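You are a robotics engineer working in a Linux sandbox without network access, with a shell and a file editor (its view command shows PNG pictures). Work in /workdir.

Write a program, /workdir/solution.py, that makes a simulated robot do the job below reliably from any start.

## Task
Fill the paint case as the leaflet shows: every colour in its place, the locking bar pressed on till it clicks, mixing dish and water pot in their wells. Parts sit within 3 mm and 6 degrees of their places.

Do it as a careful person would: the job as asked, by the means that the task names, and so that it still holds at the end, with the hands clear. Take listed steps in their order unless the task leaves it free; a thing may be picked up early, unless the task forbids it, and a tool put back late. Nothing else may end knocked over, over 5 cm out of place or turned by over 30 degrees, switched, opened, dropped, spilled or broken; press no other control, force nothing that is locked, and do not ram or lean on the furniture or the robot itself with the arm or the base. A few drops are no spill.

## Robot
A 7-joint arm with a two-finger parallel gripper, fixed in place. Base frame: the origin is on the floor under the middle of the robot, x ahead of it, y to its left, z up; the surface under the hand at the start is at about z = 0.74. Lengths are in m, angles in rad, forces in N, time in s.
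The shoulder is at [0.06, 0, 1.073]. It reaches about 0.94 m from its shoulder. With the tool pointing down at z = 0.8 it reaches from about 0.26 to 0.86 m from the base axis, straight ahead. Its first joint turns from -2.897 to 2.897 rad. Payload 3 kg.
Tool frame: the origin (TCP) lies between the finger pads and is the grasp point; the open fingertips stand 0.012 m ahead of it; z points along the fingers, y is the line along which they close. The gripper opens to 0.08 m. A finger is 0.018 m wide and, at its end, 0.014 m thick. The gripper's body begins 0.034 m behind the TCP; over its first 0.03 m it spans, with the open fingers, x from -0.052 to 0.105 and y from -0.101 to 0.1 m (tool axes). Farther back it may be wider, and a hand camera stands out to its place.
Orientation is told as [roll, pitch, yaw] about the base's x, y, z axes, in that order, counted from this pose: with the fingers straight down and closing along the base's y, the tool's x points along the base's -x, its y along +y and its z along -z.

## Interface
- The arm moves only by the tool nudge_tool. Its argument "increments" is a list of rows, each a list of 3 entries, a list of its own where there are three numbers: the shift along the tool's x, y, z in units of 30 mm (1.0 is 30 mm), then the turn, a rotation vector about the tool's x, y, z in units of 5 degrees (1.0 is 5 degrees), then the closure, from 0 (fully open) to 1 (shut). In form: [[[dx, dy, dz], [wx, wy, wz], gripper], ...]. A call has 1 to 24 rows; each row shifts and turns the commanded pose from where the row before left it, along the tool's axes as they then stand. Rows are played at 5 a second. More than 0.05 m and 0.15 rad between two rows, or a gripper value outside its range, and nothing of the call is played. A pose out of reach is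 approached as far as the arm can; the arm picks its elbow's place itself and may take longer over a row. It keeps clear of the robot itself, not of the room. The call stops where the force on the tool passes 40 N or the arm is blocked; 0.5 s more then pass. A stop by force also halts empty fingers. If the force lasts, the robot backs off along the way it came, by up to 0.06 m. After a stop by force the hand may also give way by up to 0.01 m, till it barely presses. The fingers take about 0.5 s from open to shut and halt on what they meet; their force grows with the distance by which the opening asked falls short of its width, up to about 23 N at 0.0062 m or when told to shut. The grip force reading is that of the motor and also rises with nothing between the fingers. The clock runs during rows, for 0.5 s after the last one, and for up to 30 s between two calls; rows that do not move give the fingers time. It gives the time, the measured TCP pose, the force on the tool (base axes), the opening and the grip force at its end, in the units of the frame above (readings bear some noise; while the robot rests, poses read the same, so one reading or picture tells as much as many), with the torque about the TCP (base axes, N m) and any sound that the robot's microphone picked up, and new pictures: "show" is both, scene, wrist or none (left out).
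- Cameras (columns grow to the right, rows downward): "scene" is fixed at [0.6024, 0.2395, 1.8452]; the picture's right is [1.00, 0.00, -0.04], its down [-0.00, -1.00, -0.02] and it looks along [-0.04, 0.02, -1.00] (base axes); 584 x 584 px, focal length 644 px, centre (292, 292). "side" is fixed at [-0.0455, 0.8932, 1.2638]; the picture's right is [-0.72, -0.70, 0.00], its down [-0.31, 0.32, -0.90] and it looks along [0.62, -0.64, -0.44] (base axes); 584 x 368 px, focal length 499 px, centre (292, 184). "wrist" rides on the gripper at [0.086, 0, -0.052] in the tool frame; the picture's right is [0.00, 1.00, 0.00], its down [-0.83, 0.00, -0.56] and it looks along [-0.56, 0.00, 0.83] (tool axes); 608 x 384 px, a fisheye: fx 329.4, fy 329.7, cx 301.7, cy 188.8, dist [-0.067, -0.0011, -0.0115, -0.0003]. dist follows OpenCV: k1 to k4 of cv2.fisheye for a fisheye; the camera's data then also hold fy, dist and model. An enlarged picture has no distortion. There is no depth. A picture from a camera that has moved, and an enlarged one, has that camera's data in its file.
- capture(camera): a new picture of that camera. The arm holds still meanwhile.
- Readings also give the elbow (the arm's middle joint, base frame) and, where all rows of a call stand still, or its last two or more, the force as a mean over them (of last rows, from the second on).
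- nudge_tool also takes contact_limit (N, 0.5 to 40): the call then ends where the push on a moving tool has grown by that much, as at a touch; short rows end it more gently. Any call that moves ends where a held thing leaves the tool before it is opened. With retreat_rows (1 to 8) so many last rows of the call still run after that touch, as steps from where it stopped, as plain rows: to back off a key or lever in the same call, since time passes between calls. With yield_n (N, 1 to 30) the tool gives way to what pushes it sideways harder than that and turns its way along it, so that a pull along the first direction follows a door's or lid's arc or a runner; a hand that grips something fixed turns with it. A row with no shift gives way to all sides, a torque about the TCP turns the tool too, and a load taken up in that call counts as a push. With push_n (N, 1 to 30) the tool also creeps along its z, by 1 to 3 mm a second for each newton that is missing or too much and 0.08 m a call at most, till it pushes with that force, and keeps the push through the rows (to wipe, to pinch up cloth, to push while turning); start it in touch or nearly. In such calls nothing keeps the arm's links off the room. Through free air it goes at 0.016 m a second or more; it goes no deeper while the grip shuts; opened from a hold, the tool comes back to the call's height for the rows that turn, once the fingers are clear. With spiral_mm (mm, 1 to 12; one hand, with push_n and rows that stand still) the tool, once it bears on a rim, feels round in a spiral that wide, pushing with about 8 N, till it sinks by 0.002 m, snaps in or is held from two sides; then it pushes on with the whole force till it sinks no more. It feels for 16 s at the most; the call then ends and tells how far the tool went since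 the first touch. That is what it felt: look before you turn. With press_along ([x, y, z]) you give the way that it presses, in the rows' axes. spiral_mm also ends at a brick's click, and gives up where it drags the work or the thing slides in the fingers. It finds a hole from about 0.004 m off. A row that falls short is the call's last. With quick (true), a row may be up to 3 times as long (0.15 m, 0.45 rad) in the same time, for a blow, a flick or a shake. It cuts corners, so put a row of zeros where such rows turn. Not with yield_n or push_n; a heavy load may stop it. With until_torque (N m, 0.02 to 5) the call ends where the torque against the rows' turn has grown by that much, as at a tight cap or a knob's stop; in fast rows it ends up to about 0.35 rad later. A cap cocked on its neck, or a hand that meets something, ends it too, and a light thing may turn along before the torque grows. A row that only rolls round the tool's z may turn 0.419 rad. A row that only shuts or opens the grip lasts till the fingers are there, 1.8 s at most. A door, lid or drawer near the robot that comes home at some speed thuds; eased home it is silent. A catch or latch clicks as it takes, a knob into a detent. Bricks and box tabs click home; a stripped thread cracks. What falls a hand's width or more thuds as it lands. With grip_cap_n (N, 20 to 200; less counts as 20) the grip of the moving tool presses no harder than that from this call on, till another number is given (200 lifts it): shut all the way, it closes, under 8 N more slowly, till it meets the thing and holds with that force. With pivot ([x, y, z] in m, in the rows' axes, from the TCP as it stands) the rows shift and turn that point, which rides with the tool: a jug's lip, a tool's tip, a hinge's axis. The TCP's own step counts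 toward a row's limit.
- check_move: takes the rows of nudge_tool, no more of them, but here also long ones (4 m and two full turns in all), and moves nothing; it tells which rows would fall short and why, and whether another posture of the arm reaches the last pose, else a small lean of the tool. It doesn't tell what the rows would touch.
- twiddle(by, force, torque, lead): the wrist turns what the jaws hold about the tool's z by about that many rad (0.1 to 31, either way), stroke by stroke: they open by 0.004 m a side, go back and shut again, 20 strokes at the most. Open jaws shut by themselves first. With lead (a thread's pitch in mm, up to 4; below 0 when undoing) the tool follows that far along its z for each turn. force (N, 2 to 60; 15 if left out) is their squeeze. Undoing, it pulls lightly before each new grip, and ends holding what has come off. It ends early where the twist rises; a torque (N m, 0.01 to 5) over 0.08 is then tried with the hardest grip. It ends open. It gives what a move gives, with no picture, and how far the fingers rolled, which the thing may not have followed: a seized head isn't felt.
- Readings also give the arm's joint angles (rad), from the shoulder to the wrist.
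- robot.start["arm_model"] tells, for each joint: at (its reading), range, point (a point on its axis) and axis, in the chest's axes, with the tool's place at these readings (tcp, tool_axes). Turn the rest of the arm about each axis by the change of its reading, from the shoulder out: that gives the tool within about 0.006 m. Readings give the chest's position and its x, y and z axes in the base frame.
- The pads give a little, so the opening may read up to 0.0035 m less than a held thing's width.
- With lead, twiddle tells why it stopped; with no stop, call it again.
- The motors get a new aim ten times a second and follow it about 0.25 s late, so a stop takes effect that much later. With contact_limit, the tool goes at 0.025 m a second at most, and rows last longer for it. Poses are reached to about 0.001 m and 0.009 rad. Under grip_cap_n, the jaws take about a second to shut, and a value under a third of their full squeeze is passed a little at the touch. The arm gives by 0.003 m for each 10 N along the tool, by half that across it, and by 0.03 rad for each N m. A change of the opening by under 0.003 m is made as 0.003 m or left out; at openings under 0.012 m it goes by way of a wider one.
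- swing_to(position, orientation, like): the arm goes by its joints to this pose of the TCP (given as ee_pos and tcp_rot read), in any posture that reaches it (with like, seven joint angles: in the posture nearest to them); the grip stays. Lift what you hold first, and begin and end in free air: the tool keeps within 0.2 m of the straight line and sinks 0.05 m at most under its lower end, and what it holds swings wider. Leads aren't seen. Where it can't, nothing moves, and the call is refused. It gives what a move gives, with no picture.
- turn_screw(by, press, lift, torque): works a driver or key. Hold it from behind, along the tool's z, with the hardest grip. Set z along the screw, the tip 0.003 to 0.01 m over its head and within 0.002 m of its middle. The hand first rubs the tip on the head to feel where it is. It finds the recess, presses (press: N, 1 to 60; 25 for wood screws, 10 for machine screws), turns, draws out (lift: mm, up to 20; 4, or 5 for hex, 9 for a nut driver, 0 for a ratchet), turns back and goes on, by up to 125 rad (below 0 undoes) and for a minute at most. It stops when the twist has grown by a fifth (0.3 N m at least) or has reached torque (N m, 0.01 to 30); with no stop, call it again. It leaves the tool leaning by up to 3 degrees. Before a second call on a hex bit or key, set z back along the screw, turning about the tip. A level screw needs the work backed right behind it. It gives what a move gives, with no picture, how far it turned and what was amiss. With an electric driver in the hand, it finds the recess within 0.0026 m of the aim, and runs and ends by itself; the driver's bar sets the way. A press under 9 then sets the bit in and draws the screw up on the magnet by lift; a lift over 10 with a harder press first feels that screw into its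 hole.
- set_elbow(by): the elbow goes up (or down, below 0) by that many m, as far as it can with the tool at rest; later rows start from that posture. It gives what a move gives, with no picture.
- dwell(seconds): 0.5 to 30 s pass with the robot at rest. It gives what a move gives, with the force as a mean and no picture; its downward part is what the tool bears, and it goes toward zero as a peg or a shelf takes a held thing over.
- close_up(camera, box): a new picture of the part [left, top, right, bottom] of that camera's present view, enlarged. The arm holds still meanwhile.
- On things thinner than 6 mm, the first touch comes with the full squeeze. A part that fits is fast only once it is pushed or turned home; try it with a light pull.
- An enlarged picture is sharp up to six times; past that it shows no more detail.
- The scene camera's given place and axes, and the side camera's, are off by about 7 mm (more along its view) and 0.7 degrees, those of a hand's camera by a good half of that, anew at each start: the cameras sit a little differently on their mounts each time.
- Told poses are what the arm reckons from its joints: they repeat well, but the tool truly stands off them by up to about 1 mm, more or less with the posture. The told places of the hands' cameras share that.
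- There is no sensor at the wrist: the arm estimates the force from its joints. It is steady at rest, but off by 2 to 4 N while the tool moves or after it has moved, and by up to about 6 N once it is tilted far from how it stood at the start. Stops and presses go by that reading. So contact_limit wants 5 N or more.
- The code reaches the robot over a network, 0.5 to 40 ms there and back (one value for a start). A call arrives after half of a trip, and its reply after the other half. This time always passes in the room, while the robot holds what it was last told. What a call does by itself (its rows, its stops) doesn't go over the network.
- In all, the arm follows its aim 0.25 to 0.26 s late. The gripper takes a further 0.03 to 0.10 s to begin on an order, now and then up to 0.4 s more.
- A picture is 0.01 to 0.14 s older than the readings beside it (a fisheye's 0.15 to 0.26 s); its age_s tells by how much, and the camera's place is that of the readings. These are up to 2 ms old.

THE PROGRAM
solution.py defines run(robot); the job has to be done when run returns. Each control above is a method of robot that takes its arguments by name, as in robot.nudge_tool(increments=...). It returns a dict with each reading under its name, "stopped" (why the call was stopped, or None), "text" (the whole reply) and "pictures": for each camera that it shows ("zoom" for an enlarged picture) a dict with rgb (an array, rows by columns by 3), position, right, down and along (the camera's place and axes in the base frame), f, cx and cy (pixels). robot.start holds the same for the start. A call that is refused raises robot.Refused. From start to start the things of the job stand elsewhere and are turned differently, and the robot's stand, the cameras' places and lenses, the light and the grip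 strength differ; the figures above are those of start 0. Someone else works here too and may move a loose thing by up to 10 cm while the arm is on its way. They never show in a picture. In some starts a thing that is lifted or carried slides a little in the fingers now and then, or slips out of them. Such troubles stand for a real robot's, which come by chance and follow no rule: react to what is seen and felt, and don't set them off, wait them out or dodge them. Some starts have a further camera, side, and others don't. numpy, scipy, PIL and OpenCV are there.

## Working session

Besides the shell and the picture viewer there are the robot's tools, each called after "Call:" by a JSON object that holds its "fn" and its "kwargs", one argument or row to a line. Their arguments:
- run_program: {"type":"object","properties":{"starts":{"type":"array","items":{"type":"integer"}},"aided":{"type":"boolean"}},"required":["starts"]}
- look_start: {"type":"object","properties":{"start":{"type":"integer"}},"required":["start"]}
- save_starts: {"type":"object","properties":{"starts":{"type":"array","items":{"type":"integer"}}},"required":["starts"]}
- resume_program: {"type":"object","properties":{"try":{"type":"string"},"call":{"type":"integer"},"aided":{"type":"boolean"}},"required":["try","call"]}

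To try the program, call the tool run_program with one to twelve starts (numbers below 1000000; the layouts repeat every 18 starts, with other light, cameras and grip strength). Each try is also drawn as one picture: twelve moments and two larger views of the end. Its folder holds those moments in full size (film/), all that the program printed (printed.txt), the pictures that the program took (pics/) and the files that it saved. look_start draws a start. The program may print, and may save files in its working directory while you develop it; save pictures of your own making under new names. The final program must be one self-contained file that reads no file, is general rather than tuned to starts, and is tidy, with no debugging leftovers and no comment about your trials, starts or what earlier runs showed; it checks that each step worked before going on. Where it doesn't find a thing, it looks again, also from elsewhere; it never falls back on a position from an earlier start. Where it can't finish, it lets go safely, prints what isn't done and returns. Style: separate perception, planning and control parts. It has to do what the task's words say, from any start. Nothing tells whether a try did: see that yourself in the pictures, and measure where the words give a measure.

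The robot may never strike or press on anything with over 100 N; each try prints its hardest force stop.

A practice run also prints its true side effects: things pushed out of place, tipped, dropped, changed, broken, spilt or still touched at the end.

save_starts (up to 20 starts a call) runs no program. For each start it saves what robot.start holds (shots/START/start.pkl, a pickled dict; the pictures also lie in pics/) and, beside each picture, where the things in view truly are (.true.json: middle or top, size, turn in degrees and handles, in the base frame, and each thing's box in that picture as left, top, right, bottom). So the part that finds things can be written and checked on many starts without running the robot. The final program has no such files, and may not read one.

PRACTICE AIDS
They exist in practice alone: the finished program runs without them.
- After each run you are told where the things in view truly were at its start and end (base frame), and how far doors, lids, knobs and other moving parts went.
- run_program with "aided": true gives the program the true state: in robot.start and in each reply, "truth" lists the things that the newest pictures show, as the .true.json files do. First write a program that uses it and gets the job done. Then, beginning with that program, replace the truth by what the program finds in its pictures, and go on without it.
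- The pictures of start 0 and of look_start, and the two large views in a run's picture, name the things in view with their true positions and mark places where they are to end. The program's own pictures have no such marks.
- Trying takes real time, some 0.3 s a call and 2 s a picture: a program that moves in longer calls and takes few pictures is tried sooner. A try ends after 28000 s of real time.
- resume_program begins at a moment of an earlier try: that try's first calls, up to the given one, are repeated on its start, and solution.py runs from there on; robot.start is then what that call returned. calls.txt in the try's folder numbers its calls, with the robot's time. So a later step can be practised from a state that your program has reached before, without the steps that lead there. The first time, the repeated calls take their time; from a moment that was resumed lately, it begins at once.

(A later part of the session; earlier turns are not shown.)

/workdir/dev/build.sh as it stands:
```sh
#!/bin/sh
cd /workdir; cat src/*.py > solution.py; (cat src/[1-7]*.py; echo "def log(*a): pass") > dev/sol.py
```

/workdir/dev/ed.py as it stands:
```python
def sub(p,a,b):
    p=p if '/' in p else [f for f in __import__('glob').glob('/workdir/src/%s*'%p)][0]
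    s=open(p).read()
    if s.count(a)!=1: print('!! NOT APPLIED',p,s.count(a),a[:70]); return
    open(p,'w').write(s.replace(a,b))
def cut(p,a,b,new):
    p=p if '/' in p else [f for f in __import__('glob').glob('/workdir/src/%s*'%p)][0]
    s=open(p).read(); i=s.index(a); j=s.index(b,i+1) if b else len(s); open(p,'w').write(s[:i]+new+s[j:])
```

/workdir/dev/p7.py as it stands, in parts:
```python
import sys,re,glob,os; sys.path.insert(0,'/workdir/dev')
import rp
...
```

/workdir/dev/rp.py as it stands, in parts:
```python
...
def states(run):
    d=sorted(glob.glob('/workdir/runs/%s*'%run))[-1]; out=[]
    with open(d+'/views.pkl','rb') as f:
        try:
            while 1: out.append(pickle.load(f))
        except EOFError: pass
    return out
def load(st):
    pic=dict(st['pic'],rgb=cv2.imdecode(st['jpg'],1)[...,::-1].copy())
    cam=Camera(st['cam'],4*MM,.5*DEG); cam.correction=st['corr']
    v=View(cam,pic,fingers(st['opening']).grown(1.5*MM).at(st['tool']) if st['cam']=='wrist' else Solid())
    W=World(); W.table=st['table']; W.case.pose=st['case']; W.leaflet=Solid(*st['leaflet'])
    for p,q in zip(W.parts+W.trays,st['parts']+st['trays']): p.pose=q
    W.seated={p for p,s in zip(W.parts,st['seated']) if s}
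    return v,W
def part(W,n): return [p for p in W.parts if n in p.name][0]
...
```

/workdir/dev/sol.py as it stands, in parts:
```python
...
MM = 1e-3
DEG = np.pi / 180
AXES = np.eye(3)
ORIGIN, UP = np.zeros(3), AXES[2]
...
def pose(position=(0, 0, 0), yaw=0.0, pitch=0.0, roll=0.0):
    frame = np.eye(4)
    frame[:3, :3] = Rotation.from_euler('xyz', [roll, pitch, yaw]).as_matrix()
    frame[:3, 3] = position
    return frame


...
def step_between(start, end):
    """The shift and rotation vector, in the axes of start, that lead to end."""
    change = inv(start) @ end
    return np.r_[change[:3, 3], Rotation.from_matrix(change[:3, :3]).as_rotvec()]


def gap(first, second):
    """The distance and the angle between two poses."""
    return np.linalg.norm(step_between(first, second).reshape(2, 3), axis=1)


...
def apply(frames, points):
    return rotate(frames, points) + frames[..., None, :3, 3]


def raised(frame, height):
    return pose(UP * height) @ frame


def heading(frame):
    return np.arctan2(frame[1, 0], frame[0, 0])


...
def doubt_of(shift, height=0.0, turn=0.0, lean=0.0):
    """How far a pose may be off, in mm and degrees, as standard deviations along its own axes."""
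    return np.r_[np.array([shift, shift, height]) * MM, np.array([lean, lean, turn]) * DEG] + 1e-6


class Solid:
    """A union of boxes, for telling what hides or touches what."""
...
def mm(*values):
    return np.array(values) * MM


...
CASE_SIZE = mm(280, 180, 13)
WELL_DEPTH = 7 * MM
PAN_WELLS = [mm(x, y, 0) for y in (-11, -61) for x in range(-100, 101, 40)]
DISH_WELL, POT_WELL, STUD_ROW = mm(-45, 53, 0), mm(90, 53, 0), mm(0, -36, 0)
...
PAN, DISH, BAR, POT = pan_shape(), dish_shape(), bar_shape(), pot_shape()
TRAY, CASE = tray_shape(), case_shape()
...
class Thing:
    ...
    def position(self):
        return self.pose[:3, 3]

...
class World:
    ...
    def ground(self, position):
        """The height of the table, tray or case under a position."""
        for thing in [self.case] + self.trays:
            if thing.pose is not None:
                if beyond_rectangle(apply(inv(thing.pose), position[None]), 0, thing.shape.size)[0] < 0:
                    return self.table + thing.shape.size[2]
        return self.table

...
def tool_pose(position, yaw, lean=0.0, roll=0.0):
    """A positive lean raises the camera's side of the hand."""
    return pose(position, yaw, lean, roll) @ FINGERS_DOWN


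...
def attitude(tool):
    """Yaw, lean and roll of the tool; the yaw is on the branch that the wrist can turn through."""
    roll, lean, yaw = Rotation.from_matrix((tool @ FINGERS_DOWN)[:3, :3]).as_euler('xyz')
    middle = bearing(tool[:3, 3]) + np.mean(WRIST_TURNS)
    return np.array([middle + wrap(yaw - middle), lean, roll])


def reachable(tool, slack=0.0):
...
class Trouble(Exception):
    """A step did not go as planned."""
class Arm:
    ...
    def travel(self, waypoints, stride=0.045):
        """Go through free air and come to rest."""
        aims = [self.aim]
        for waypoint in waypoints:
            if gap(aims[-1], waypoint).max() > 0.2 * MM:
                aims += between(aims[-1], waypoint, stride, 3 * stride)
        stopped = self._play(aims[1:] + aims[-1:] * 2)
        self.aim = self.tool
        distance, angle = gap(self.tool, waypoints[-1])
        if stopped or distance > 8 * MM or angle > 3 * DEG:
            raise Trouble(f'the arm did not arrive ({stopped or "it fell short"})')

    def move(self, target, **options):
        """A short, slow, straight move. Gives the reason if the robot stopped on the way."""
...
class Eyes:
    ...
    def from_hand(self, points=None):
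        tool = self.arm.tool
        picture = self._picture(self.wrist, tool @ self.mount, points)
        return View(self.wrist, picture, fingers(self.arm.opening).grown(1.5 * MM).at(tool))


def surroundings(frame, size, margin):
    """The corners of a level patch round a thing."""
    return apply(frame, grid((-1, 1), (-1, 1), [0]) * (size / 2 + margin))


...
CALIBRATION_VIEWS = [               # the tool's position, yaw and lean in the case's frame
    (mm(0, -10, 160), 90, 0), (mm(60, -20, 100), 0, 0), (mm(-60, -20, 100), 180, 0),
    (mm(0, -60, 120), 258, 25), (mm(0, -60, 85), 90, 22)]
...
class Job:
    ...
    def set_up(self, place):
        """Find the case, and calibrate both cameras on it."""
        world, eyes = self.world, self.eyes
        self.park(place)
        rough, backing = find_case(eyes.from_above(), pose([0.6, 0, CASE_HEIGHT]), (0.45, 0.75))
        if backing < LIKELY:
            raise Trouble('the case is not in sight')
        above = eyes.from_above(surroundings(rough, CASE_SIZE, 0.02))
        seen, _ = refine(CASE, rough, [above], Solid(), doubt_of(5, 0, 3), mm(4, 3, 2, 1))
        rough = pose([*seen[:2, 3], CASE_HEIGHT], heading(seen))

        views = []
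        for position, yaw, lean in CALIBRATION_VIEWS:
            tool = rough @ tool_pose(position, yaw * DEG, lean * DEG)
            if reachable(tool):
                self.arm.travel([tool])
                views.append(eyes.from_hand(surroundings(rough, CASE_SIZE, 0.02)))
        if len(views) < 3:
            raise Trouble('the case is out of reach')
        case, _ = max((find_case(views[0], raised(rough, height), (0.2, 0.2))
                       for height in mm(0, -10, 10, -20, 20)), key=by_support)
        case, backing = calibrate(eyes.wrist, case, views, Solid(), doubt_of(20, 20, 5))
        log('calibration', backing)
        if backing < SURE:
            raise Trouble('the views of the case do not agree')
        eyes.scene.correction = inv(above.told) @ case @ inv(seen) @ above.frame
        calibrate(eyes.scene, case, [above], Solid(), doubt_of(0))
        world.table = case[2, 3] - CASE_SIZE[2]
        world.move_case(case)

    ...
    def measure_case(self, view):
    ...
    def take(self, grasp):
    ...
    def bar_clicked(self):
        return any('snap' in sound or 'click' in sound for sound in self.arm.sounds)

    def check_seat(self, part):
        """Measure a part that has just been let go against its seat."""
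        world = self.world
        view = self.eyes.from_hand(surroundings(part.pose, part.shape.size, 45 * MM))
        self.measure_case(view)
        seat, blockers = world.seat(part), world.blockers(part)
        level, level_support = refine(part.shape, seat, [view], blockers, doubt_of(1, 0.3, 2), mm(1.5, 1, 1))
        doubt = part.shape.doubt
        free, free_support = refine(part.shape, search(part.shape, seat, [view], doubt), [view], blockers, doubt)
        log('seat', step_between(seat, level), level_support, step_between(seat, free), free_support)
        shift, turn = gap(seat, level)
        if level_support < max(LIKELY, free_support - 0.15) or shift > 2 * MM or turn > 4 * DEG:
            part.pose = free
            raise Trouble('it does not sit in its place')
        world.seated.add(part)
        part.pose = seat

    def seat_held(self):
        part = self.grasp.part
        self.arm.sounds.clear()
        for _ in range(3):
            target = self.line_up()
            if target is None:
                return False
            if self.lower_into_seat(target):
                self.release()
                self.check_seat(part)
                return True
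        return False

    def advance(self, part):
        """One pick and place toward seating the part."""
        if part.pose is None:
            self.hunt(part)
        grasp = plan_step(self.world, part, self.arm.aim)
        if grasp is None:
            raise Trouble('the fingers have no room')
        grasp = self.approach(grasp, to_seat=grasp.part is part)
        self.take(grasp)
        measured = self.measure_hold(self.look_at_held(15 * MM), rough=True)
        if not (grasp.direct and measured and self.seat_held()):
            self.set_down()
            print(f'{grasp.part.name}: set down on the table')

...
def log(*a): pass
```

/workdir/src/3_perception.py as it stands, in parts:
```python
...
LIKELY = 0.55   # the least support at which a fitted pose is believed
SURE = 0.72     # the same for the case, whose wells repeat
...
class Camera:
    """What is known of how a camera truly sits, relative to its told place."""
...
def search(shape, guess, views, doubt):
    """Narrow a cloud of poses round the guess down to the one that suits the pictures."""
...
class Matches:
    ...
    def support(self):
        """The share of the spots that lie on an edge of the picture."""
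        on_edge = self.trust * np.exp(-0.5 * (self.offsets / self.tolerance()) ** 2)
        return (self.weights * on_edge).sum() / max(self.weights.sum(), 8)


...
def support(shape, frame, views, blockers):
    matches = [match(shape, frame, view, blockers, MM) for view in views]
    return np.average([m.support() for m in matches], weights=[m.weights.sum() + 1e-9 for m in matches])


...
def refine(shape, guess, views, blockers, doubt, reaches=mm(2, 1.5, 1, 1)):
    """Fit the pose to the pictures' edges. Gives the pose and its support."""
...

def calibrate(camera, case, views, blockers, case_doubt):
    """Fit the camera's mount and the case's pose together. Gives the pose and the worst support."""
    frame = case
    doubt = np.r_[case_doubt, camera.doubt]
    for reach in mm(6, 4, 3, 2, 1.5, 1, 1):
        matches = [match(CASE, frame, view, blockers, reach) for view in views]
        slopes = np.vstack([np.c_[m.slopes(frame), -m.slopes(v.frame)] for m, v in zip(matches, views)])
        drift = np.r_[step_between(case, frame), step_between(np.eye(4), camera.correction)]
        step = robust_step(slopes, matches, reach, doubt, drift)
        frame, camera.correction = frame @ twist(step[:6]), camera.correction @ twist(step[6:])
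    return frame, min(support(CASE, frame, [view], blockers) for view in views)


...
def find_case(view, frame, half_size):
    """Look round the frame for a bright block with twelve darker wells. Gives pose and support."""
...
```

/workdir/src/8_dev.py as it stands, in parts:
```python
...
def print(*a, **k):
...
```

```bash
cd /workdir && cat > /tmp/e1.py <<'EOF'
import sys; sys.path.insert(0,'/workdir/dev')
from ed import *
cut('7',"    def check_seat","    def seat_held",'''    def check_seat(self, part):
        """Measure a part under the hand against its seat, and note it if it sits there."""
        world, shape = self.world, part.shape
        view = self.eyes.from_hand(surroundings(part.pose, shape.size, 45 * MM))
        self.measure_case(view)
        seat, blockers = world.seat(part), world.blockers(part)
        level, level_support = refine(shape, seat, [view], blockers, doubt_of(1, 0.3, 2), mm(1.5, 1, 1))
        guess = search(shape, raised(seat, 1.5 * MM), [view], shape.doubt / 2)
        free, free_support = refine(shape, guess, [view], blockers, shape.doubt / 2)
        log('seat', step_between(seat, level), level_support, step_between(seat, free), free_support)
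        proud = free_support > level_support + 0.1 and free[2, 3] > seat[2, 3] + 1.3 * MM
        if proud or level_support < LIKELY + 0.1 or gap(seat, level)[0] > 2.5 * MM:
            return False
        world.seated.add(part)
        part.pose = seat
        return True

''')
sub('7','''                self.check_seat(part)
                return True
''','''                if not self.check_seat(part):
                    raise Trouble('it does not sit in its place')
                return True
''')
sub('7','''        self.take(grasp)
        measured''','''        if grasp.part is part and gap(part.pose, self.world.seat(part))[0] < 4 * MM:
            if (part.shape is not BAR or self.bar_clicked()) and self.check_seat(part):
                return
        self.take(grasp)
        measured''')
sub('4','''        """The height of the table, tray or case under a position."""
''','''        """The height of the table, tray, case or well floor under a position."""
        wells = apply(self.case.pose, np.array(PAN_WELLS + [DISH_WELL, POT_WELL]))
        if np.linalg.norm((wells - position)[:, :2], axis=1).min() < 3 * MM:
            return self.table + CASE_SIZE[2] - WELL_DEPTH
''')
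EOF
python /tmp/e1.py; dev/build.sh; for s in 0 2; do grep -B6 -A3 'not where' runs/011_start$s/log.txt | cut -c1-120; done; grep -B12 -A2 'set down' runs/011_start0/log.txt | grep -E 'took|==|>>|hold' | cut -c1-120
```

```text
>> red pan: seated
== pink pan 227.9 []
  pic 61
look [0.2 1.5 0.0 | 0.0 0.0 0.2] 0.8942 1.207e-06
  pic 62
look [-0.0 -0.0 -0.0 | -0.0 0.0 -0.0] 0.0007359 8.538e-07
>> pink pan: it is not where it was
== pink pan 243.3 []
  pic 67
look [0.1 1.3 0.0 | 0.0 -0.0 -0.0] 0.9241 1.207e-06
>> orange pan: set down on the table
== orange pan 185.1 []
  pic 46
look [0.2 -0.2 0.9 | 0.1 0.0 -1.0] 0.7758 8.538e-07
  pic 47
look [-0.0 -0.0 -0.0 | 0.0 -0.0 -0.3] 0.006912 1.479e-06
>> orange pan: it is not where it was
== orange pan 196.1 []
  pic 52
look [0.3 -0.2 -0.0 | -0.0 -0.0 -0.8] 0.7909 8.538e-07
>> white pan: seated
== yellow pan 65.9 []
took [0.1 -0.5 -0.2 | 0.0 0.0 0.2] 0.0255 [10.8 -7.   0. ] True
hold [-0.5 0.4 1.3 | -2.2 3.1 1.1] 0.959 0.0255
>> yellow pan: set down on the table
== yellow pan 97.7 []
>> blue pan: it does not sit in its place
== blue pan 365.6 []
took [-0.3 -0.2 0.1 | 0.1 0.0 0.2] 0.025 [12.4 -0.   0. ] False
hold [2.4 0.5 -2.4 | -0.0 -1.2 0.4] 0.9724 0.025
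>> black pan: set down on the table
== blue pan 396 []
>> blue pan: the fingers have no room
```

Call:
{"fn": "run_program", "kwargs": {
  "starts": [0,1,2,3,4,5]
}}

```text
start 0: the program ran to its end; ended at 932 s after 784 calls; force stops 0; side effects: none; picture: runs/012_start0/film.png
truly, at the start (base frame, m): paint case middle [0.62, 0.27, 0.755], turned -90.0 degrees; white paint pan middle [0.622, 0.067, 0.754], turned -164.0 degrees; yellow paint pan middle [0.482, 0.539, 0.753], turned 12.0 degrees; orange paint pan middle [0.505, -0.026, 0.754], turned 146.0 degrees; red paint pan middle [0.564, 0.531, 0.754], turned -137.0 degrees; pink paint pan middle [0.571, 0.585, 0.754], turned 161.0 degrees; purple paint pan middle [0.525, -0.08, 0.754], turned -96.0 degrees; blue paint pan middle [0.535, 0.075, 0.754], turned 27.0 degrees; teal paint pan middle [0.615, -0.11, 0.754], turned -100.0 degrees; green paint pan middle [0.665, 0.48, 0.754], turned -82.0 degrees; brown paint pan middle [0.57, -0.028, 0.754], turned 152.0 degrees; grey paint pan middle [0.64, 0.559, 0.754], turned -93.0 degrees; black paint pan middle [0.577, 0.476, 0.754], turned 13.0 degrees; mixing dish middle [0.695, -0.01, 0.754], turned -87.0 degrees; water pot middle [0.74, 0.51, 0.771], turned -90.0 degrees; locking bar middle [0.63, 0.635, 0.757], turned 0.0 degrees
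truly, at the end (base frame, m): paint case middle [0.62, 0.27, 0.755], turned -90.0 degrees; white paint pan middle [0.609, 0.37, 0.754], turned -90.0 degrees; yellow paint pan middle [0.61, 0.33, 0.754], turned 90.0 degrees; orange paint pan middle [0.609, 0.29, 0.754], turned -90.0 degrees; red paint pan middle [0.609, 0.25, 0.754], turned -90.0 degrees; pink paint pan middle [0.609, 0.21, 0.754], turned -89.0 degrees; purple paint pan middle [0.609, 0.17, 0.754], turned -89.0 degrees; blue paint pan middle [0.559, 0.37, 0.754], turned 90.0 degrees; teal paint pan middle [0.559, 0.33, 0.754], turned -90.0 degrees; green paint pan middle [0.559, 0.29, 0.754], turned -90.0 degrees; brown paint pan middle [0.559, 0.25, 0.754], turned -90.0 degrees; grey paint pan middle [0.559, 0.21, 0.754], turned -90.0 degrees; black paint pan middle [0.559, 0.17, 0.754], turned 89.0 degrees; mixing dish middle [0.673, 0.315, 0.754], turned -90.0 degrees; water pot middle [0.503, 0.206, 0.763], turned 96.0 degrees; locking bar middle [0.584, 0.27, 0.773], turned -90.0 degrees
yellow pan: it is not in the fingers
black pan: set down on the table
black pan: set down on the table
locking bar: set down on the table
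mixing dish: set down on the table
water pot: the arm did not arrive (it fell short)
water pot: it is not in sight
water pot: it is not in sight
water pot: it is not in sight
water pot: it is not in sight
water pot: it is not in sight
water pot: it is not in sight
water pot: it is not in sight
water pot: it is not in sight
water pot: it is not in sight
Not done: water pot

start 1: the program ran to its end; ended at 1057 s after 961 calls; force stops 0; side effects: none; picture: runs/012_start1/film.png
truly, at the start (base frame, m): paint case middle [0.72, 0.12, 0.755], turned -90.0 degrees; white paint pan middle [0.735, -0.057, 0.754], turned 146.0 degrees; yellow paint pan middle [0.583, 0.328, 0.754], turned -104.0 degrees; orange paint pan middle [0.581, -0.072, 0.753], turned 99.0 degrees; red paint pan middle [0.643, 0.444, 0.754], turned -176.0 degrees; pink paint pan middle [0.655, 0.396, 0.754], turned 58.0 degrees; purple paint pan middle [0.638, -0.215, 0.754], turned 178.0 degrees; blue paint pan middle [0.643, -0.075, 0.754], turned 57.0 degrees; teal paint pan middle [0.679, -0.269, 0.754], turned -127.0 degrees; green paint pan middle [0.761, 0.337, 0.754], turned -82.0 degrees; brown paint pan middle [0.687, -0.139, 0.754], turned 152.0 degrees; grey paint pan middle [0.76, 0.417, 0.754], turned -95.0 degrees; black paint pan middle [0.659, 0.321, 0.754], turned -31.0 degrees; mixing dish middle [0.795, -0.16, 0.754], turned -87.0 degrees; water pot middle [0.836, 0.368, 0.771], turned -89.0 degrees; locking bar middle [0.724, 0.492, 0.757], turned 1.0 degrees
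truly, at the end (base frame, m): paint case middle [0.72, 0.12, 0.755], turned -90.0 degrees; white paint pan middle [0.709, 0.22, 0.754], turned -89.0 degrees; yellow paint pan middle [0.709, 0.179, 0.754], turned -90.0 degrees; orange paint pan middle [0.709, 0.139, 0.754], turned 90.0 degrees; red paint pan middle [0.709, 0.1, 0.754], turned -90.0 degrees; pink paint pan middle [0.709, 0.06, 0.754], turned 91.0 degrees; purple paint pan middle [0.709, 0.02, 0.754], turned 90.0 degrees; blue paint pan middle [0.659, 0.22, 0.754], turned 90.0 degrees; teal paint pan middle [0.658, 0.179, 0.754], turned -90.0 degrees; green paint pan middle [0.659, 0.139, 0.754], turned -91.0 degrees; brown paint pan middle [0.659, 0.1, 0.754], turned 90.0 degrees; grey paint pan middle [0.659, 0.06, 0.754], turned -90.0 degrees; black paint pan middle [0.659, 0.019, 0.754], turned -90.0 degrees; mixing dish middle [0.773, 0.165, 0.754], turned -89.0 degrees; water pot middle [0.774, 0.03, 0.771], turned -86.0 degrees; locking bar middle [0.684, 0.12, 0.773], turned -90.0 degrees
orange pan: set down on the table
red pan: set down on the table
red pan: it is not where it was
brown pan: set down on the table
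brown pan: set down on the table
black pan: set down on the table
black pan: set down on the table
black pan: set down on the table
black pan: the arm did not arrive (stopped in row 6: the held thing left the tool; the commanded pose is now the measured one)
black pan: set down on the table
black pan: set down on the table
black pan: set down on the table
black pan: set down on the table
The case is filled and the bar has clicked.

start 2: the program ran to its end; ended at 621 s after 542 calls; force stops 0; side effects: none; picture: runs/012_start2/film.png
truly, at the start (base frame, m): paint case middle [0.663, 0.163, 0.755], turned -92.0 degrees; white paint pan middle [0.607, -0.032, 0.754], turned 126.0 degrees; yellow paint pan middle [0.539, 0.347, 0.754], turned -80.0 degrees; orange paint pan middle [0.562, -0.133, 0.754], turned 4.0 degrees; red paint pan middle [0.536, 0.45, 0.754], turned 119.0 degrees; pink paint pan middle [0.662, 0.438, 0.754], turned 84.0 degrees; purple paint pan middle [0.527, -0.084, 0.752], turned -43.0 degrees; blue paint pan middle [0.543, -0.031, 0.754], turned -174.0 degrees; teal paint pan middle [0.585, -0.211, 0.754], turned 113.0 degrees; green paint pan middle [0.715, 0.38, 0.754], turned -82.0 degrees; brown paint pan middle [0.626, -0.087, 0.754], turned 55.0 degrees; grey paint pan middle [0.715, 0.46, 0.754], turned -96.0 degrees; black paint pan middle [0.616, 0.367, 0.754], turned -120.0 degrees; mixing dish middle [0.745, -0.11, 0.754], turned -87.0 degrees; water pot middle [0.79, 0.41, 0.771], turned -90.0 degrees; locking bar middle [0.68, 0.535, 0.757], turned 0.0 degrees
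truly, at the end (base frame, m): paint case middle [0.662, 0.162, 0.755], turned -92.0 degrees; white paint pan middle [0.654, 0.263, 0.754], turned -92.0 degrees; yellow paint pan middle [0.653, 0.222, 0.754], turned -91.0 degrees; orange paint pan middle [0.652, 0.182, 0.754], turned 88.0 degrees; red paint pan middle [0.65, 0.142, 0.754], turned 88.0 degrees; pink paint pan middle [0.649, 0.103, 0.754], turned 88.0 degrees; purple paint pan middle [0.649, 0.062, 0.754], turned -92.0 degrees; blue paint pan middle [0.604, 0.263, 0.754], turned -92.0 degrees; teal paint pan middle [0.603, 0.223, 0.754], turned 88.0 degrees; green paint pan middle [0.601, 0.184, 0.754], turned -92.0 degrees; brown paint pan middle [0.6, 0.144, 0.754], turned 88.0 degrees; grey paint pan middle [0.599, 0.104, 0.754], turned -92.0 degrees; black paint pan middle [0.598, 0.064, 0.754], turned -91.0 degrees; mixing dish middle [0.716, 0.205, 0.754], turned -91.0 degrees; water pot middle [0.713, 0.071, 0.771], turned -91.0 degrees; locking bar middle [0.626, 0.163, 0.773], turned -92.0 degrees
purple pan: set down on the table
grey pan: set down on the table
The case is filled and the bar has clicked.

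start 3: the program ran to its end; ended at 755 s after 669 calls; force stops 0; side effects: none; picture: runs/012_start3/film.png
truly, at the start (base frame, m): paint case middle [0.703, 0.119, 0.755], turned -90.0 degrees; white paint pan middle [0.718, -0.075, 0.754], turned 126.0 degrees; yellow paint pan middle [0.65, 0.412, 0.754], turned 79.0 degrees; orange paint pan middle [0.622, -0.177, 0.754], turned -119.0 degrees; red paint pan middle [0.58, 0.397, 0.753], turned 154.0 degrees; pink paint pan middle [0.645, 0.358, 0.754], turned -31.0 degrees; purple paint pan middle [0.681, -0.203, 0.754], turned 41.0 degrees; blue paint pan middle [0.578, -0.097, 0.752], turned -24.0 degrees; teal paint pan middle [0.738, -0.167, 0.754], turned 84.0 degrees; green paint pan middle [0.765, 0.33, 0.754], turned -82.0 degrees; brown paint pan middle [0.689, -0.143, 0.754], turned 62.0 degrees; grey paint pan middle [0.765, 0.41, 0.754], turned -96.0 degrees; black paint pan middle [0.655, 0.294, 0.754], turned 34.0 degrees; mixing dish middle [0.795, -0.16, 0.754], turned -87.0 degrees; water pot middle [0.84, 0.36, 0.771], turned -90.0 degrees; locking bar middle [0.73, 0.485, 0.757], turned 0.0 degrees
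truly, at the end (base frame, m): paint case middle [0.701, 0.118, 0.755], turned -90.0 degrees; white paint pan middle [0.691, 0.217, 0.754], turned -90.0 degrees; yellow paint pan middle [0.69, 0.177, 0.754], turned 90.0 degrees; orange paint pan middle [0.69, 0.138, 0.754], turned -90.0 degrees; red paint pan middle [0.69, 0.098, 0.754], turned 89.0 degrees; pink paint pan middle [0.69, 0.058, 0.754], turned -90.0 degrees; purple paint pan middle [0.689, 0.018, 0.754], turned 90.0 degrees; blue paint pan middle [0.64, 0.218, 0.754], turned 90.0 degrees; teal paint pan middle [0.64, 0.179, 0.754], turned 90.0 degrees; green paint pan middle [0.641, 0.138, 0.754], turned -90.0 degrees; brown paint pan middle [0.64, 0.098, 0.754], turned 90.0 degrees; grey paint pan middle [0.64, 0.059, 0.754], turned -90.0 degrees; black paint pan middle [0.64, 0.018, 0.754], turned 90.0 degrees; mixing dish middle [0.755, 0.162, 0.754], turned -90.0 degrees; water pot middle [0.753, 0.027, 0.771], turned -93.0 degrees; locking bar middle [0.665, 0.118, 0.773], turned -91.0 degrees
white pan: the arm did not arrive (stopped in row 10: the held thing left the tool; the commanded pose is now the measured one)
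white pan: the arm did not arrive (stopped in row 4: the held thing left the tool; the commanded pose is now the measured one)
blue pan: set down on the table
teal pan: set down on the table
grey pan: set down on the table
black pan: set down on the table
water pot: the arm did not arrive (it fell short)
The case is filled and the bar has clicked.

start 4: the program ran to its end; ended at 353 s after 161 calls; force stops 0; side effects: none; picture: runs/012_start4/film.png
truly, at the start (base frame, m): paint case middle [0.67, 0.17, 0.755], turned -90.0 degrees; white paint pan middle [0.624, -0.005, 0.754], turned -164.0 degrees; yellow paint pan middle [0.542, 0.386, 0.754], turned 32.0 degrees; orange paint pan middle [0.575, -0.11, 0.754], turned -99.0 degrees; red paint pan middle [0.589, 0.452, 0.754], turned 74.0 degrees; pink paint pan middle [0.639, 0.432, 0.754], turned -82.0 degrees; purple paint pan middle [0.575, -0.18, 0.754], turned -96.0 degrees; blue paint pan middle [0.575, -0.04, 0.754], turned -98.0 degrees; teal paint pan middle [0.671, -0.229, 0.753], turned 10.0 degrees; green paint pan middle [0.715, 0.38, 0.754], turned -82.0 degrees; brown paint pan middle [0.645, -0.11, 0.754], turned -92.0 degrees; grey paint pan middle [0.687, 0.45, 0.754], turned -78.0 degrees; black paint pan middle [0.647, 0.362, 0.754], turned 30.0 degrees; mixing dish middle [0.745, -0.11, 0.754], turned -87.0 degrees; water pot middle [0.79, 0.41, 0.771], turned -90.0 degrees; locking bar middle [0.68, 0.535, 0.757], turned 0.0 degrees
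truly, at the end (base frame, m): paint case middle [0.67, 0.17, 0.755], turned -90.0 degrees; white paint pan middle [0.624, -0.005, 0.754], turned -164.0 degrees; yellow paint pan middle [0.542, 0.386, 0.754], turned 32.0 degrees; orange paint pan middle [0.575, -0.11, 0.754], turned -99.0 degrees; red paint pan middle [0.589, 0.452, 0.754], turned 74.0 degrees; pink paint pan middle [0.639, 0.432, 0.754], turned -82.0 degrees; purple paint pan middle [0.575, -0.18, 0.754], turned -96.0 degrees; blue paint pan middle [0.575, -0.04, 0.754], turned -98.0 degrees; teal paint pan middle [0.671, -0.229, 0.753], turned 10.0 degrees; green paint pan middle [0.715, 0.38, 0.754], turned -82.0 degrees; brown paint pan middle [0.645, -0.11, 0.754], turned -92.0 degrees; grey paint pan middle [0.687, 0.45, 0.754], turned -78.0 degrees; black paint pan middle [0.647, 0.362, 0.754], turned 30.0 degrees; mixing dish middle [0.745, -0.11, 0.754], turned -87.0 degrees; water pot middle [0.79, 0.41, 0.771], turned -90.0 degrees; locking bar middle [0.68, 0.535, 0.757], turned 0.0 degrees
white pan: the views of the case do not agree
white pan: the views of the case do not agree
white pan: the views of the case do not agree
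white pan: the views of the case do not agree
white pan: the views of the case do not agree
white pan: the views of the case do not agree
white pan: the views of the case do not agree
white pan: the views of the case do not agree
white pan: the views of the case do not agree
white pan: the views of the case do not agree
Not done: white pan, yellow pan, orange pan, red pan, pink pan, purple pan, blue pan, teal pan, green pan, brown pan, grey pan, black pan, locking bar, mixing dish, water pot

start 5: the program ran to its end; ended at 675 s after 571 calls; force stops 0; side effects: none; picture: runs/012_start5/film.png
truly, at the start (base frame, m): paint case middle [0.522, 0.478, 0.755], turned -48.0 degrees; white paint pan middle [0.614, 0.301, 0.754], turned 49.0 degrees; yellow paint pan middle [0.31, 0.595, 0.754], turned 11.0 degrees; orange paint pan middle [0.615, 0.207, 0.753], turned 33.0 degrees; red paint pan middle [0.25, 0.611, 0.754], turned -60.0 degrees; pink paint pan middle [0.308, 0.675, 0.754], turned -51.0 degrees; purple paint pan middle [0.772, 0.276, 0.754], turned 137.0 degrees; blue paint pan middle [0.578, 0.255, 0.754], turned 38.0 degrees; teal paint pan middle [0.68, 0.231, 0.754], turned -85.0 degrees; green paint pan middle [0.414, 0.668, 0.754], turned -37.0 degrees; brown paint pan middle [0.786, 0.198, 0.754], turned -138.0 degrees; grey paint pan middle [0.378, 0.624, 0.754], turned -172.0 degrees; black paint pan middle [0.297, 0.532, 0.754], turned -123.0 degrees; mixing dish middle [0.781, 0.343, 0.754], turned -42.0 degrees; water pot middle [0.445, 0.742, 0.771], turned -45.0 degrees; locking bar middle [0.279, 0.753, 0.757], turned 45.0 degrees
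truly, at the end (base frame, m): paint case middle [0.522, 0.475, 0.755], turned -47.0 degrees; white paint pan middle [0.446, 0.541, 0.754], turned 133.0 degrees; yellow paint pan middle [0.473, 0.512, 0.754], turned -47.0 degrees; orange paint pan middle [0.5, 0.483, 0.754], turned -47.0 degrees; red paint pan middle [0.528, 0.452, 0.754], turned -47.0 degrees; pink paint pan middle [0.554, 0.423, 0.754], turned -47.0 degrees; purple paint pan middle [0.582, 0.394, 0.754], turned 133.0 degrees; blue paint pan middle [0.41, 0.507, 0.754], turned -47.0 degrees; teal paint pan middle [0.437, 0.477, 0.754], turned -47.0 degrees; green paint pan middle [0.464, 0.448, 0.754], turned -47.0 degrees; brown paint pan middle [0.491, 0.402, 0.761], turned 143.0 degrees; grey paint pan middle [0.378, 0.624, 0.754], turned -172.0 degrees; black paint pan middle [0.297, 0.532, 0.754], turned -123.0 degrees; mixing dish middle [0.781, 0.343, 0.754], turned -42.0 degrees; water pot middle [0.445, 0.742, 0.771], turned -45.0 degrees; locking bar middle [0.279, 0.753, 0.757], turned 45.0 degrees
orange pan: set down on the table
purple pan: it is not where it was
purple pan: set down on the table
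brown pan: the arm did not arrive (it fell short)
brown pan: the fingers met something on the way down
brown pan: the fingers met something on the way down
brown pan: the arm did not arrive (it fell short)
brown pan: the arm did not arrive (it fell short)
brown pan: the arm did not arrive (it fell short)
brown pan: the arm did not arrive (it fell short)
brown pan: the fingers met something on the way down
brown pan: the fingers met something on the way down
brown pan: the fingers met something on the way down
Not done: brown pan, grey pan, black pan, locking bar, mixing dish, water pot
```

```bash
cd /workdir; echo "--- 0"; sed -n '/== water/,$p' runs/012_start0/log.txt | head -14 | cut -c1-130; echo "--- 3"; sed -n '/== water/,$p' runs/012_start3/log.txt | head -12| cut -c1-130; echo "--- 4"; grep calib runs/012_start4/log.txt | xargs; echo "--- 5"; sed -n '/== brown/,$p' runs/012_start5/log.txt | head -40| cut -c1-130; echo; grep -c SPIRAL runs/012*/log.txt
```

```text
--- 0
== water pot 689.9 []
  pic 189
look [1.2 0.3 0.0 | -0.0 -0.0 0.6] 0.9413 0
  pic 190
look [0.1 -0.1 0.0 | 0.0 0.0 3.7] 0.8047 0
took [0.0 0.6 0.1 | 0.4 0.2 0.2] 0.0491 [213.5  21.    0. ] True
  pic 191
hold [0.3 -0.2 1.5 | 0.5 0.7 0.0] 0.9311 0.0491
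>> water pot: the arm did not arrive (it fell short)
== water pot 722.7 ['water pot']
  pic 200
  pic 201
  pic 202
>> water pot: it is not in sight
--- 3
== water pot 689.8 []
  pic 198
look [0.6 -1.9 0.0 | -0.0 -0.0 4.6] 0.8654 0
  pic 199
look [0.1 0.1 -0.0 | -0.0 0.0 3.0] 0.9022 8.538e-07
took [-0.2 0.5 -0.7 | -0.1 0.0 0.1] 0.048 [196.9  28.    0. ] True
  pic 200
hold [-0.1 -0.5 -0.1 | 0.3 -0.0 0.4] 0.9763 0.0476
>> water pot: the arm did not arrive (it fell short)
== water pot 719.7 []
  pic 205
look [-4.5 -2.5 -12.7 | -0.5 0.7 -2.1] 0.9326 1.429
--- 4
calibration 0.0411 calibration 0.03911 calibration 0.04105 calibration 0.03225 calibration 0.04099 calibration 0.04107 calibration 0.05673 calibration 0.06475 calibration 0.0631 calibration 0.06023
--- 5
== brown pan 442.2 []
  pic 127
look [1.1 0.1 0.0 | 0.0 0.0 -0.1] 0.9276 8.538e-07
  pic 128
look [-0.0 0.2 -0.0 | 0.0 -0.0 0.1] 0.9048 0
took [0.6 -0.2 -0.4 | -0.0 0.1 0.1] 0.025 [41.8 -0.   0. ] True
  pic 129
hold [0.3 0.5 -0.4 | 0.2 -0.6 0.5] 0.9874 0.025
>> brown pan: the arm did not arrive (it fell short)
== brown pan 472.3 []
  pic 134
look [1.4 1.0 -6.9 | -6.5 10.0 2.1] 0.9561 12.7
  pic 135
look [-1.4 -0.2 2.2 | 0.0 0.9 -0.3] 0.7975 13.49
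>> brown pan: the fingers met something on the way down
== brown pan 494.4 []
  pic 140
look [1.3 0.9 -2.0 | 0.0 -1.2 -0.1] 0.9347 12.41
  pic 141
look [-0.5 -0.6 0.9 | -2.9 0.7 -0.9] 0.8907 14.62
>> brown pan: the fingers met something on the way down
== brown pan 515.8 []
  pic 146
look [0.5 0.2 -1.1 | 2.8 -1.0 0.4] 0.9356 12.21
  pic 147
look [-0.6 -0.2 1.1 | -0.7 0.9 -0.1] 0.9359 13.31
took [-2.2 0.1 -0.3 | 0.2 0.1 -0.7] 0.025 [-40.  -0.  -7.] True
  pic 148
hold [0.0 -0.7 1.2 | -0.8 0.0 -0.3] 0.9669 0.025
>> brown pan: the arm did not arrive (it fell short)
== brown pan 545 []
  pic 153
look [2.4 1.9 -5.4 | -1.5 0.4 0.8] 0.9277 14.19
  pic 154
look [-1.1 -0.3 1.5 | 0.5 1.5 0.2] 0.9111 15.2
took [-0.4 -0.4 -0.4 | -0.0 -0.0 -0.3] 0.0255 [-36.4  -0.   -7. ] True
  pic 155
hold [0.6 -0.5 0.9 | -3.1 -1.4 1.5] 0.9401 0.0255
>> brown pan: the arm did not arrive (it fell short)
== brown pan 570 []

runs/012_start0/log.txt:1
runs/012_start1/log.txt:0
runs/012_start2/log.txt:1
runs/012_start3/log.txt:3
runs/012_start4/log.txt:0
runs/012_start5/log.txt:2
```

```bash
cd /workdir && cat > /tmp/a.py <<'EOF'
import sys; sys.path.insert(0,'/workdir/dev')
from rp import *
S=states('012_start4')
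np.set_printoptions(precision=3)
views=[load(S[k])[0] for k in range(2,7)]
rough=pose([.667,.163,.753],-90*DEG)
for h in mm(0,-10,10):
    f,b=find_case(views[0],raised(rough,h),(.2,.2)); print(f[:3,3],heading(f)/DEG,b)
f,b=find_case(views[0],rough,(.2,.2))
cam=Camera('wrist',4*MM,.5*DEG)
for v in views: v.camera=cam
print([find_case(v,rough,(.2,.2))[0][:3,3] for v in views])
g,b=calibrate(cam,f,views,Solid(),doubt_of(20,20,5))
print(g[:3,3],step_between(np.eye(4),cam.correction),[round(support(CASE,g,[v],Solid()),2) for v in views])
for n in (129,134,148,155):
    s=states('012_start5')[n]; print(n,s['tool'][:3,3],attitude(s['tool'])/DEG)
EOF
python /tmp/a.py; grep -n -B1 -A6 ' 45[0-9]\.[0-9] s' runs/012_start5/calls.txt | tail -22 | cut -d' ' -f1- | xargs
```

```text
[0.675 0.174 0.756] -90.02206945911203 0.9656149844034608
[0.675 0.174 0.756] -90.0219170487175 0.9657049025038146
[0.675 0.174 0.756] -90.02199604142164 0.965704277702398
[array([0.675, 0.174, 0.756]), array([0.674, 0.165, 0.756]), array([0.666, 0.175, 0.756]), array([0.663, 0.167, 0.753]), array([0.675, 0.174, 0.755])]
[0.674 0.174 0.756] [ 0.001 -0.001 -0.001 -0.    -0.001  0.002] [np.float64(0.94), np.float64(0.54), np.float64(0.27), np.float64(0.04), np.float64(0.84)]
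129 [0.786 0.198 0.8  ] [41.597  0.115 -0.   ]
134 [0.514 0.392 0.868] [-43.086  -0.     -0.115]
148 [0.517 0.392 0.804] [-39.362  -0.     -6.933]
155 [0.515 0.39  0.806] [-36.096   0.115  -7.105]
379-379 448.7 s close_up 380:380 450.0 s nudge_tool 381:381 451.7 s nudge_tool 382:382 453.4 s nudge_tool 383:383 454.3 s nudge_tool 384:384 456.2 s nudge_tool 385:385 457.5 s nudge_tool 386:386 459.2 s nudge_tool 387:387 459.2 s close_up 388-388 463.2 s nudge_tool 389-389 463.9 s nudge_tool 390-390 465.6 s nudge_tool 391-391 466.7 s nudge_tool 392-392 468.4 s nudge_tool 393-393 472.3 s nudge_tool
```

```bash
cd /workdir && cat > /tmp/e1.py <<'EOF'
import sys; sys.path.insert(0,'/workdir/dev')
from ed import *
sub('3',"def calibrate(camera",'''def reconcile(camera, views, sightings):
    """Shift the camera on its mount so that the poses seen in the views agree. Gives that pose."""
    terms = [np.c_[AXES, -view.frame[:3, :3]] for view in views] + [np.c_[0 * AXES, 0.2 * AXES]]
    places = [frame[:3, 3] for frame in sightings] + [ORIGIN]
    position, shift = np.linalg.lstsq(np.vstack(terms), np.concatenate(places))[0].reshape(2, 3)
    camera.correction = camera.correction @ pose(shift)
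    return pose(position, heading(sightings[0]))


def calibrate(camera''')
cut('7',"        views = []\n        for position","        log('calibration'",'''        views, sightings = [], []
        eyes.wrist.correction = np.eye(4)
        for position, yaw, lean in CALIBRATION_VIEWS:
            tool = rough @ tool_pose(position, yaw * DEG, lean * DEG)
            if reachable(tool):
                self.arm.travel([tool])
                view = eyes.from_hand(surroundings(rough, CASE_SIZE, 0.02))
                frame, backing = max((find_case(view, raised(rough, height), (0.19, 0.14))
                                      for height in mm(0, -12, 12)), key=by_support)
                log('sighting', frame[:3, 3] / MM, backing)
                if backing > SURE:
                    views.append(view)
                    sightings.append(frame)
        if len(views) < 3:
            raise Trouble('the wrist camera does not see the case')
        case = reconcile(eyes.wrist, views, sightings)
        case, backing = calibrate(eyes.wrist, case, views, Solid(), doubt_of(20, 20, 5))
''')
sub('6','''        distance, angle = gap(self.tool, waypoints[-1])
''','''        distance, angle = gap(self.tool, waypoints[-1])
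        log('      go', step_between(waypoints[-1], self.tool), attitude(self.tool) / DEG, np.round(self.reading.get('joint_angles', self.reading.get('joint angles', [0])), 2).tolist())
        if stopped or distance > 8 * MM or angle > 3 * DEG:
            log('SHORT', list(self.reading), self.reading['text'])
''')
EOF
python /tmp/e1.py; dev/build.sh; python - <<'EOF'
import pickle,glob
s=pickle.load(open(sorted(glob.glob('/workdir/shots/*/start.pkl'))[0],'rb')); print(list(s)); print(s['arm_model'])
EOF
```

```text
['stopped', 'text', 'clock', 'ee_pos', 'tcp_rot', 'wrist_force', 'moment', 'gripper_width', 'gripper_force', 'joint angles', 'elbow', 'chest position', 'chest axes', 'pictures', 'arm_model']
{'at': [0.27629, -0.22777, 0.00471, 2.58152, 0.0, 0.78679, 0.27995], 'range': [[-2.86234, 2.86234], [-1.72788, 1.72788], [-2.86234, 2.86234], [0.10472, 3.03687], [-2.86234, 2.86234], [-0.57596, 3.12414], [-3.64774, 2.07694]], 'point': [[0.06, 0.0, 0.0], [0.06, 0.0, 0.0], [-0.0086, -0.0195, 0.3078], [0.0686, 0.0028, 0.3265], [0.3861, 0.0942, 0.1141], [0.3861, 0.0942, 0.1141], [0.4708, 0.1185, 0.0072]], 'axis': [[0.0, 0.0, 1.0], [-0.2727, 0.9621, 0.0], [-0.2172, -0.0616, 0.9742], [-0.2772, 0.9608, -0.0011], [0.6813, 0.1958, -0.7054], [-0.2772, 0.9608, -0.001], [0.0014, -0.0007, -1.0]], 'slides': [False, False, False, False, False, False, False], 'tcp': [0.4709, 0.1185, -0.0928], 'tool_axes': [[-1.0, -0.0008, -0.0014], [-0.0008, 1.0, -0.0007], [0.0014, -0.0007, -1.0]]}
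```

Call:
{"fn": "run_program", "kwargs": {
  "starts": [5,4]
}}

```text
start 5: the program ran to its end; ended at 588 s after 502 calls; force stops 0; side effects: none; picture: runs/013_start5/film.png
truly, at the start (base frame, m): paint case middle [0.522, 0.478, 0.755], turned -48.0 degrees; white paint pan middle [0.614, 0.301, 0.754], turned 49.0 degrees; yellow paint pan middle [0.31, 0.595, 0.754], turned 11.0 degrees; orange paint pan middle [0.615, 0.207, 0.753], turned 33.0 degrees; red paint pan middle [0.25, 0.611, 0.754], turned -60.0 degrees; pink paint pan middle [0.308, 0.675, 0.754], turned -51.0 degrees; purple paint pan middle [0.772, 0.276, 0.754], turned 137.0 degrees; blue paint pan middle [0.578, 0.255, 0.754], turned 38.0 degrees; teal paint pan middle [0.68, 0.231, 0.754], turned -85.0 degrees; green paint pan middle [0.414, 0.668, 0.754], turned -37.0 degrees; brown paint pan middle [0.786, 0.198, 0.754], turned -138.0 degrees; grey paint pan middle [0.378, 0.624, 0.754], turned -172.0 degrees; black paint pan middle [0.297, 0.532, 0.754], turned -123.0 degrees; mixing dish middle [0.781, 0.343, 0.754], turned -42.0 degrees; water pot middle [0.445, 0.742, 0.771], turned -45.0 degrees; locking bar middle [0.279, 0.753, 0.757], turned 45.0 degrees
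truly, at the end (base frame, m): paint case middle [0.522, 0.478, 0.755], turned -48.0 degrees; white paint pan middle [0.447, 0.545, 0.754], turned 132.0 degrees; yellow paint pan middle [0.474, 0.516, 0.754], turned -48.0 degrees; orange paint pan middle [0.5, 0.486, 0.754], turned -48.0 degrees; red paint pan middle [0.527, 0.456, 0.754], turned -48.0 degrees; pink paint pan middle [0.554, 0.426, 0.754], turned -48.0 degrees; purple paint pan middle [0.581, 0.397, 0.754], turned 132.0 degrees; blue paint pan middle [0.41, 0.512, 0.754], turned -48.0 degrees; teal paint pan middle [0.437, 0.483, 0.754], turned -48.0 degrees; green paint pan middle [0.463, 0.453, 0.754], turned -48.0 degrees; brown paint pan middle [0.49, 0.423, 0.754], turned -49.0 degrees; grey paint pan middle [0.517, 0.393, 0.754], turned 132.0 degrees; black paint pan middle [0.297, 0.532, 0.754], turned -123.0 degrees; mixing dish middle [0.781, 0.343, 0.754], turned -42.0 degrees; water pot middle [0.445, 0.742, 0.771], turned -45.0 degrees; locking bar middle [0.279, 0.753, 0.757], turned 45.0 degrees
orange pan: set down on the table
purple pan: set down on the table
black pan: the arm did not arrive (it fell short)
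black pan: the arm did not arrive (it fell short)
black pan: the arm did not arrive (it fell short)
black pan: the arm did not arrive (it fell short)
black pan: the arm did not arrive (it fell short)
black pan: the arm did not arrive (it fell short)
black pan: the arm did not arrive (it fell short)
black pan: the arm did not arrive (it fell short)
black pan: the arm did not arrive (it fell short)
black pan: the arm did not arrive (it fell short)
Not done: black pan, locking bar, mixing dish, water pot

start 4: the program ran to its end; ended at 887 s after 785 calls; force stops 0; side effects: none; picture: runs/013_start4/film.png
truly, at the start (base frame, m): paint case middle [0.67, 0.17, 0.755], turned -90.0 degrees; white paint pan middle [0.624, -0.005, 0.754], turned -164.0 degrees; yellow paint pan middle [0.542, 0.386, 0.754], turned 32.0 degrees; orange paint pan middle [0.575, -0.11, 0.754], turned -99.0 degrees; red paint pan middle [0.589, 0.452, 0.754], turned 74.0 degrees; pink paint pan middle [0.639, 0.432, 0.754], turned -82.0 degrees; purple paint pan middle [0.575, -0.18, 0.754], turned -96.0 degrees; blue paint pan middle [0.575, -0.04, 0.754], turned -98.0 degrees; teal paint pan middle [0.671, -0.229, 0.753], turned 10.0 degrees; green paint pan middle [0.715, 0.38, 0.754], turned -82.0 degrees; brown paint pan middle [0.645, -0.11, 0.754], turned -92.0 degrees; grey paint pan middle [0.687, 0.45, 0.754], turned -78.0 degrees; black paint pan middle [0.647, 0.362, 0.754], turned 30.0 degrees; mixing dish middle [0.745, -0.11, 0.754], turned -87.0 degrees; water pot middle [0.79, 0.41, 0.771], turned -90.0 degrees; locking bar middle [0.68, 0.535, 0.757], turned 0.0 degrees
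truly, at the end (base frame, m): paint case middle [0.67, 0.17, 0.755], turned -90.0 degrees; white paint pan middle [0.659, 0.27, 0.754], turned -89.0 degrees; yellow paint pan middle [0.659, 0.229, 0.754], turned 90.0 degrees; orange paint pan middle [0.659, 0.189, 0.754], turned -89.0 degrees; red paint pan middle [0.659, 0.15, 0.754], turned 89.0 degrees; pink paint pan middle [0.659, 0.11, 0.754], turned -90.0 degrees; purple paint pan middle [0.659, 0.069, 0.754], turned -90.0 degrees; blue paint pan middle [0.608, 0.27, 0.754], turned -90.0 degrees; teal paint pan middle [0.609, 0.23, 0.754], turned 90.0 degrees; green paint pan middle [0.609, 0.189, 0.754], turned -91.0 degrees; brown paint pan middle [0.609, 0.149, 0.754], turned -90.0 degrees; grey paint pan middle [0.609, 0.11, 0.754], turned -89.0 degrees; black paint pan middle [0.51, 0.209, 0.748], turned 89.0 degrees; mixing dish middle [0.745, -0.11, 0.754], turned -87.0 degrees; water pot middle [0.79, 0.41, 0.771], turned -90.0 degrees; locking bar middle [0.68, 0.535, 0.757], turned 0.0 degrees
yellow pan: set down on the table
teal pan: set down on the table
black pan: set down on the table
black pan: set down on the table
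black pan: set down on the table
black pan: set down on the table
black pan: set down on the table
black pan: set down on the table
black pan: set down on the table
black pan: set down on the table
black pan: set down on the table
black pan: set down on the table
Not done: black pan, locking bar, mixing dish, water pot
```

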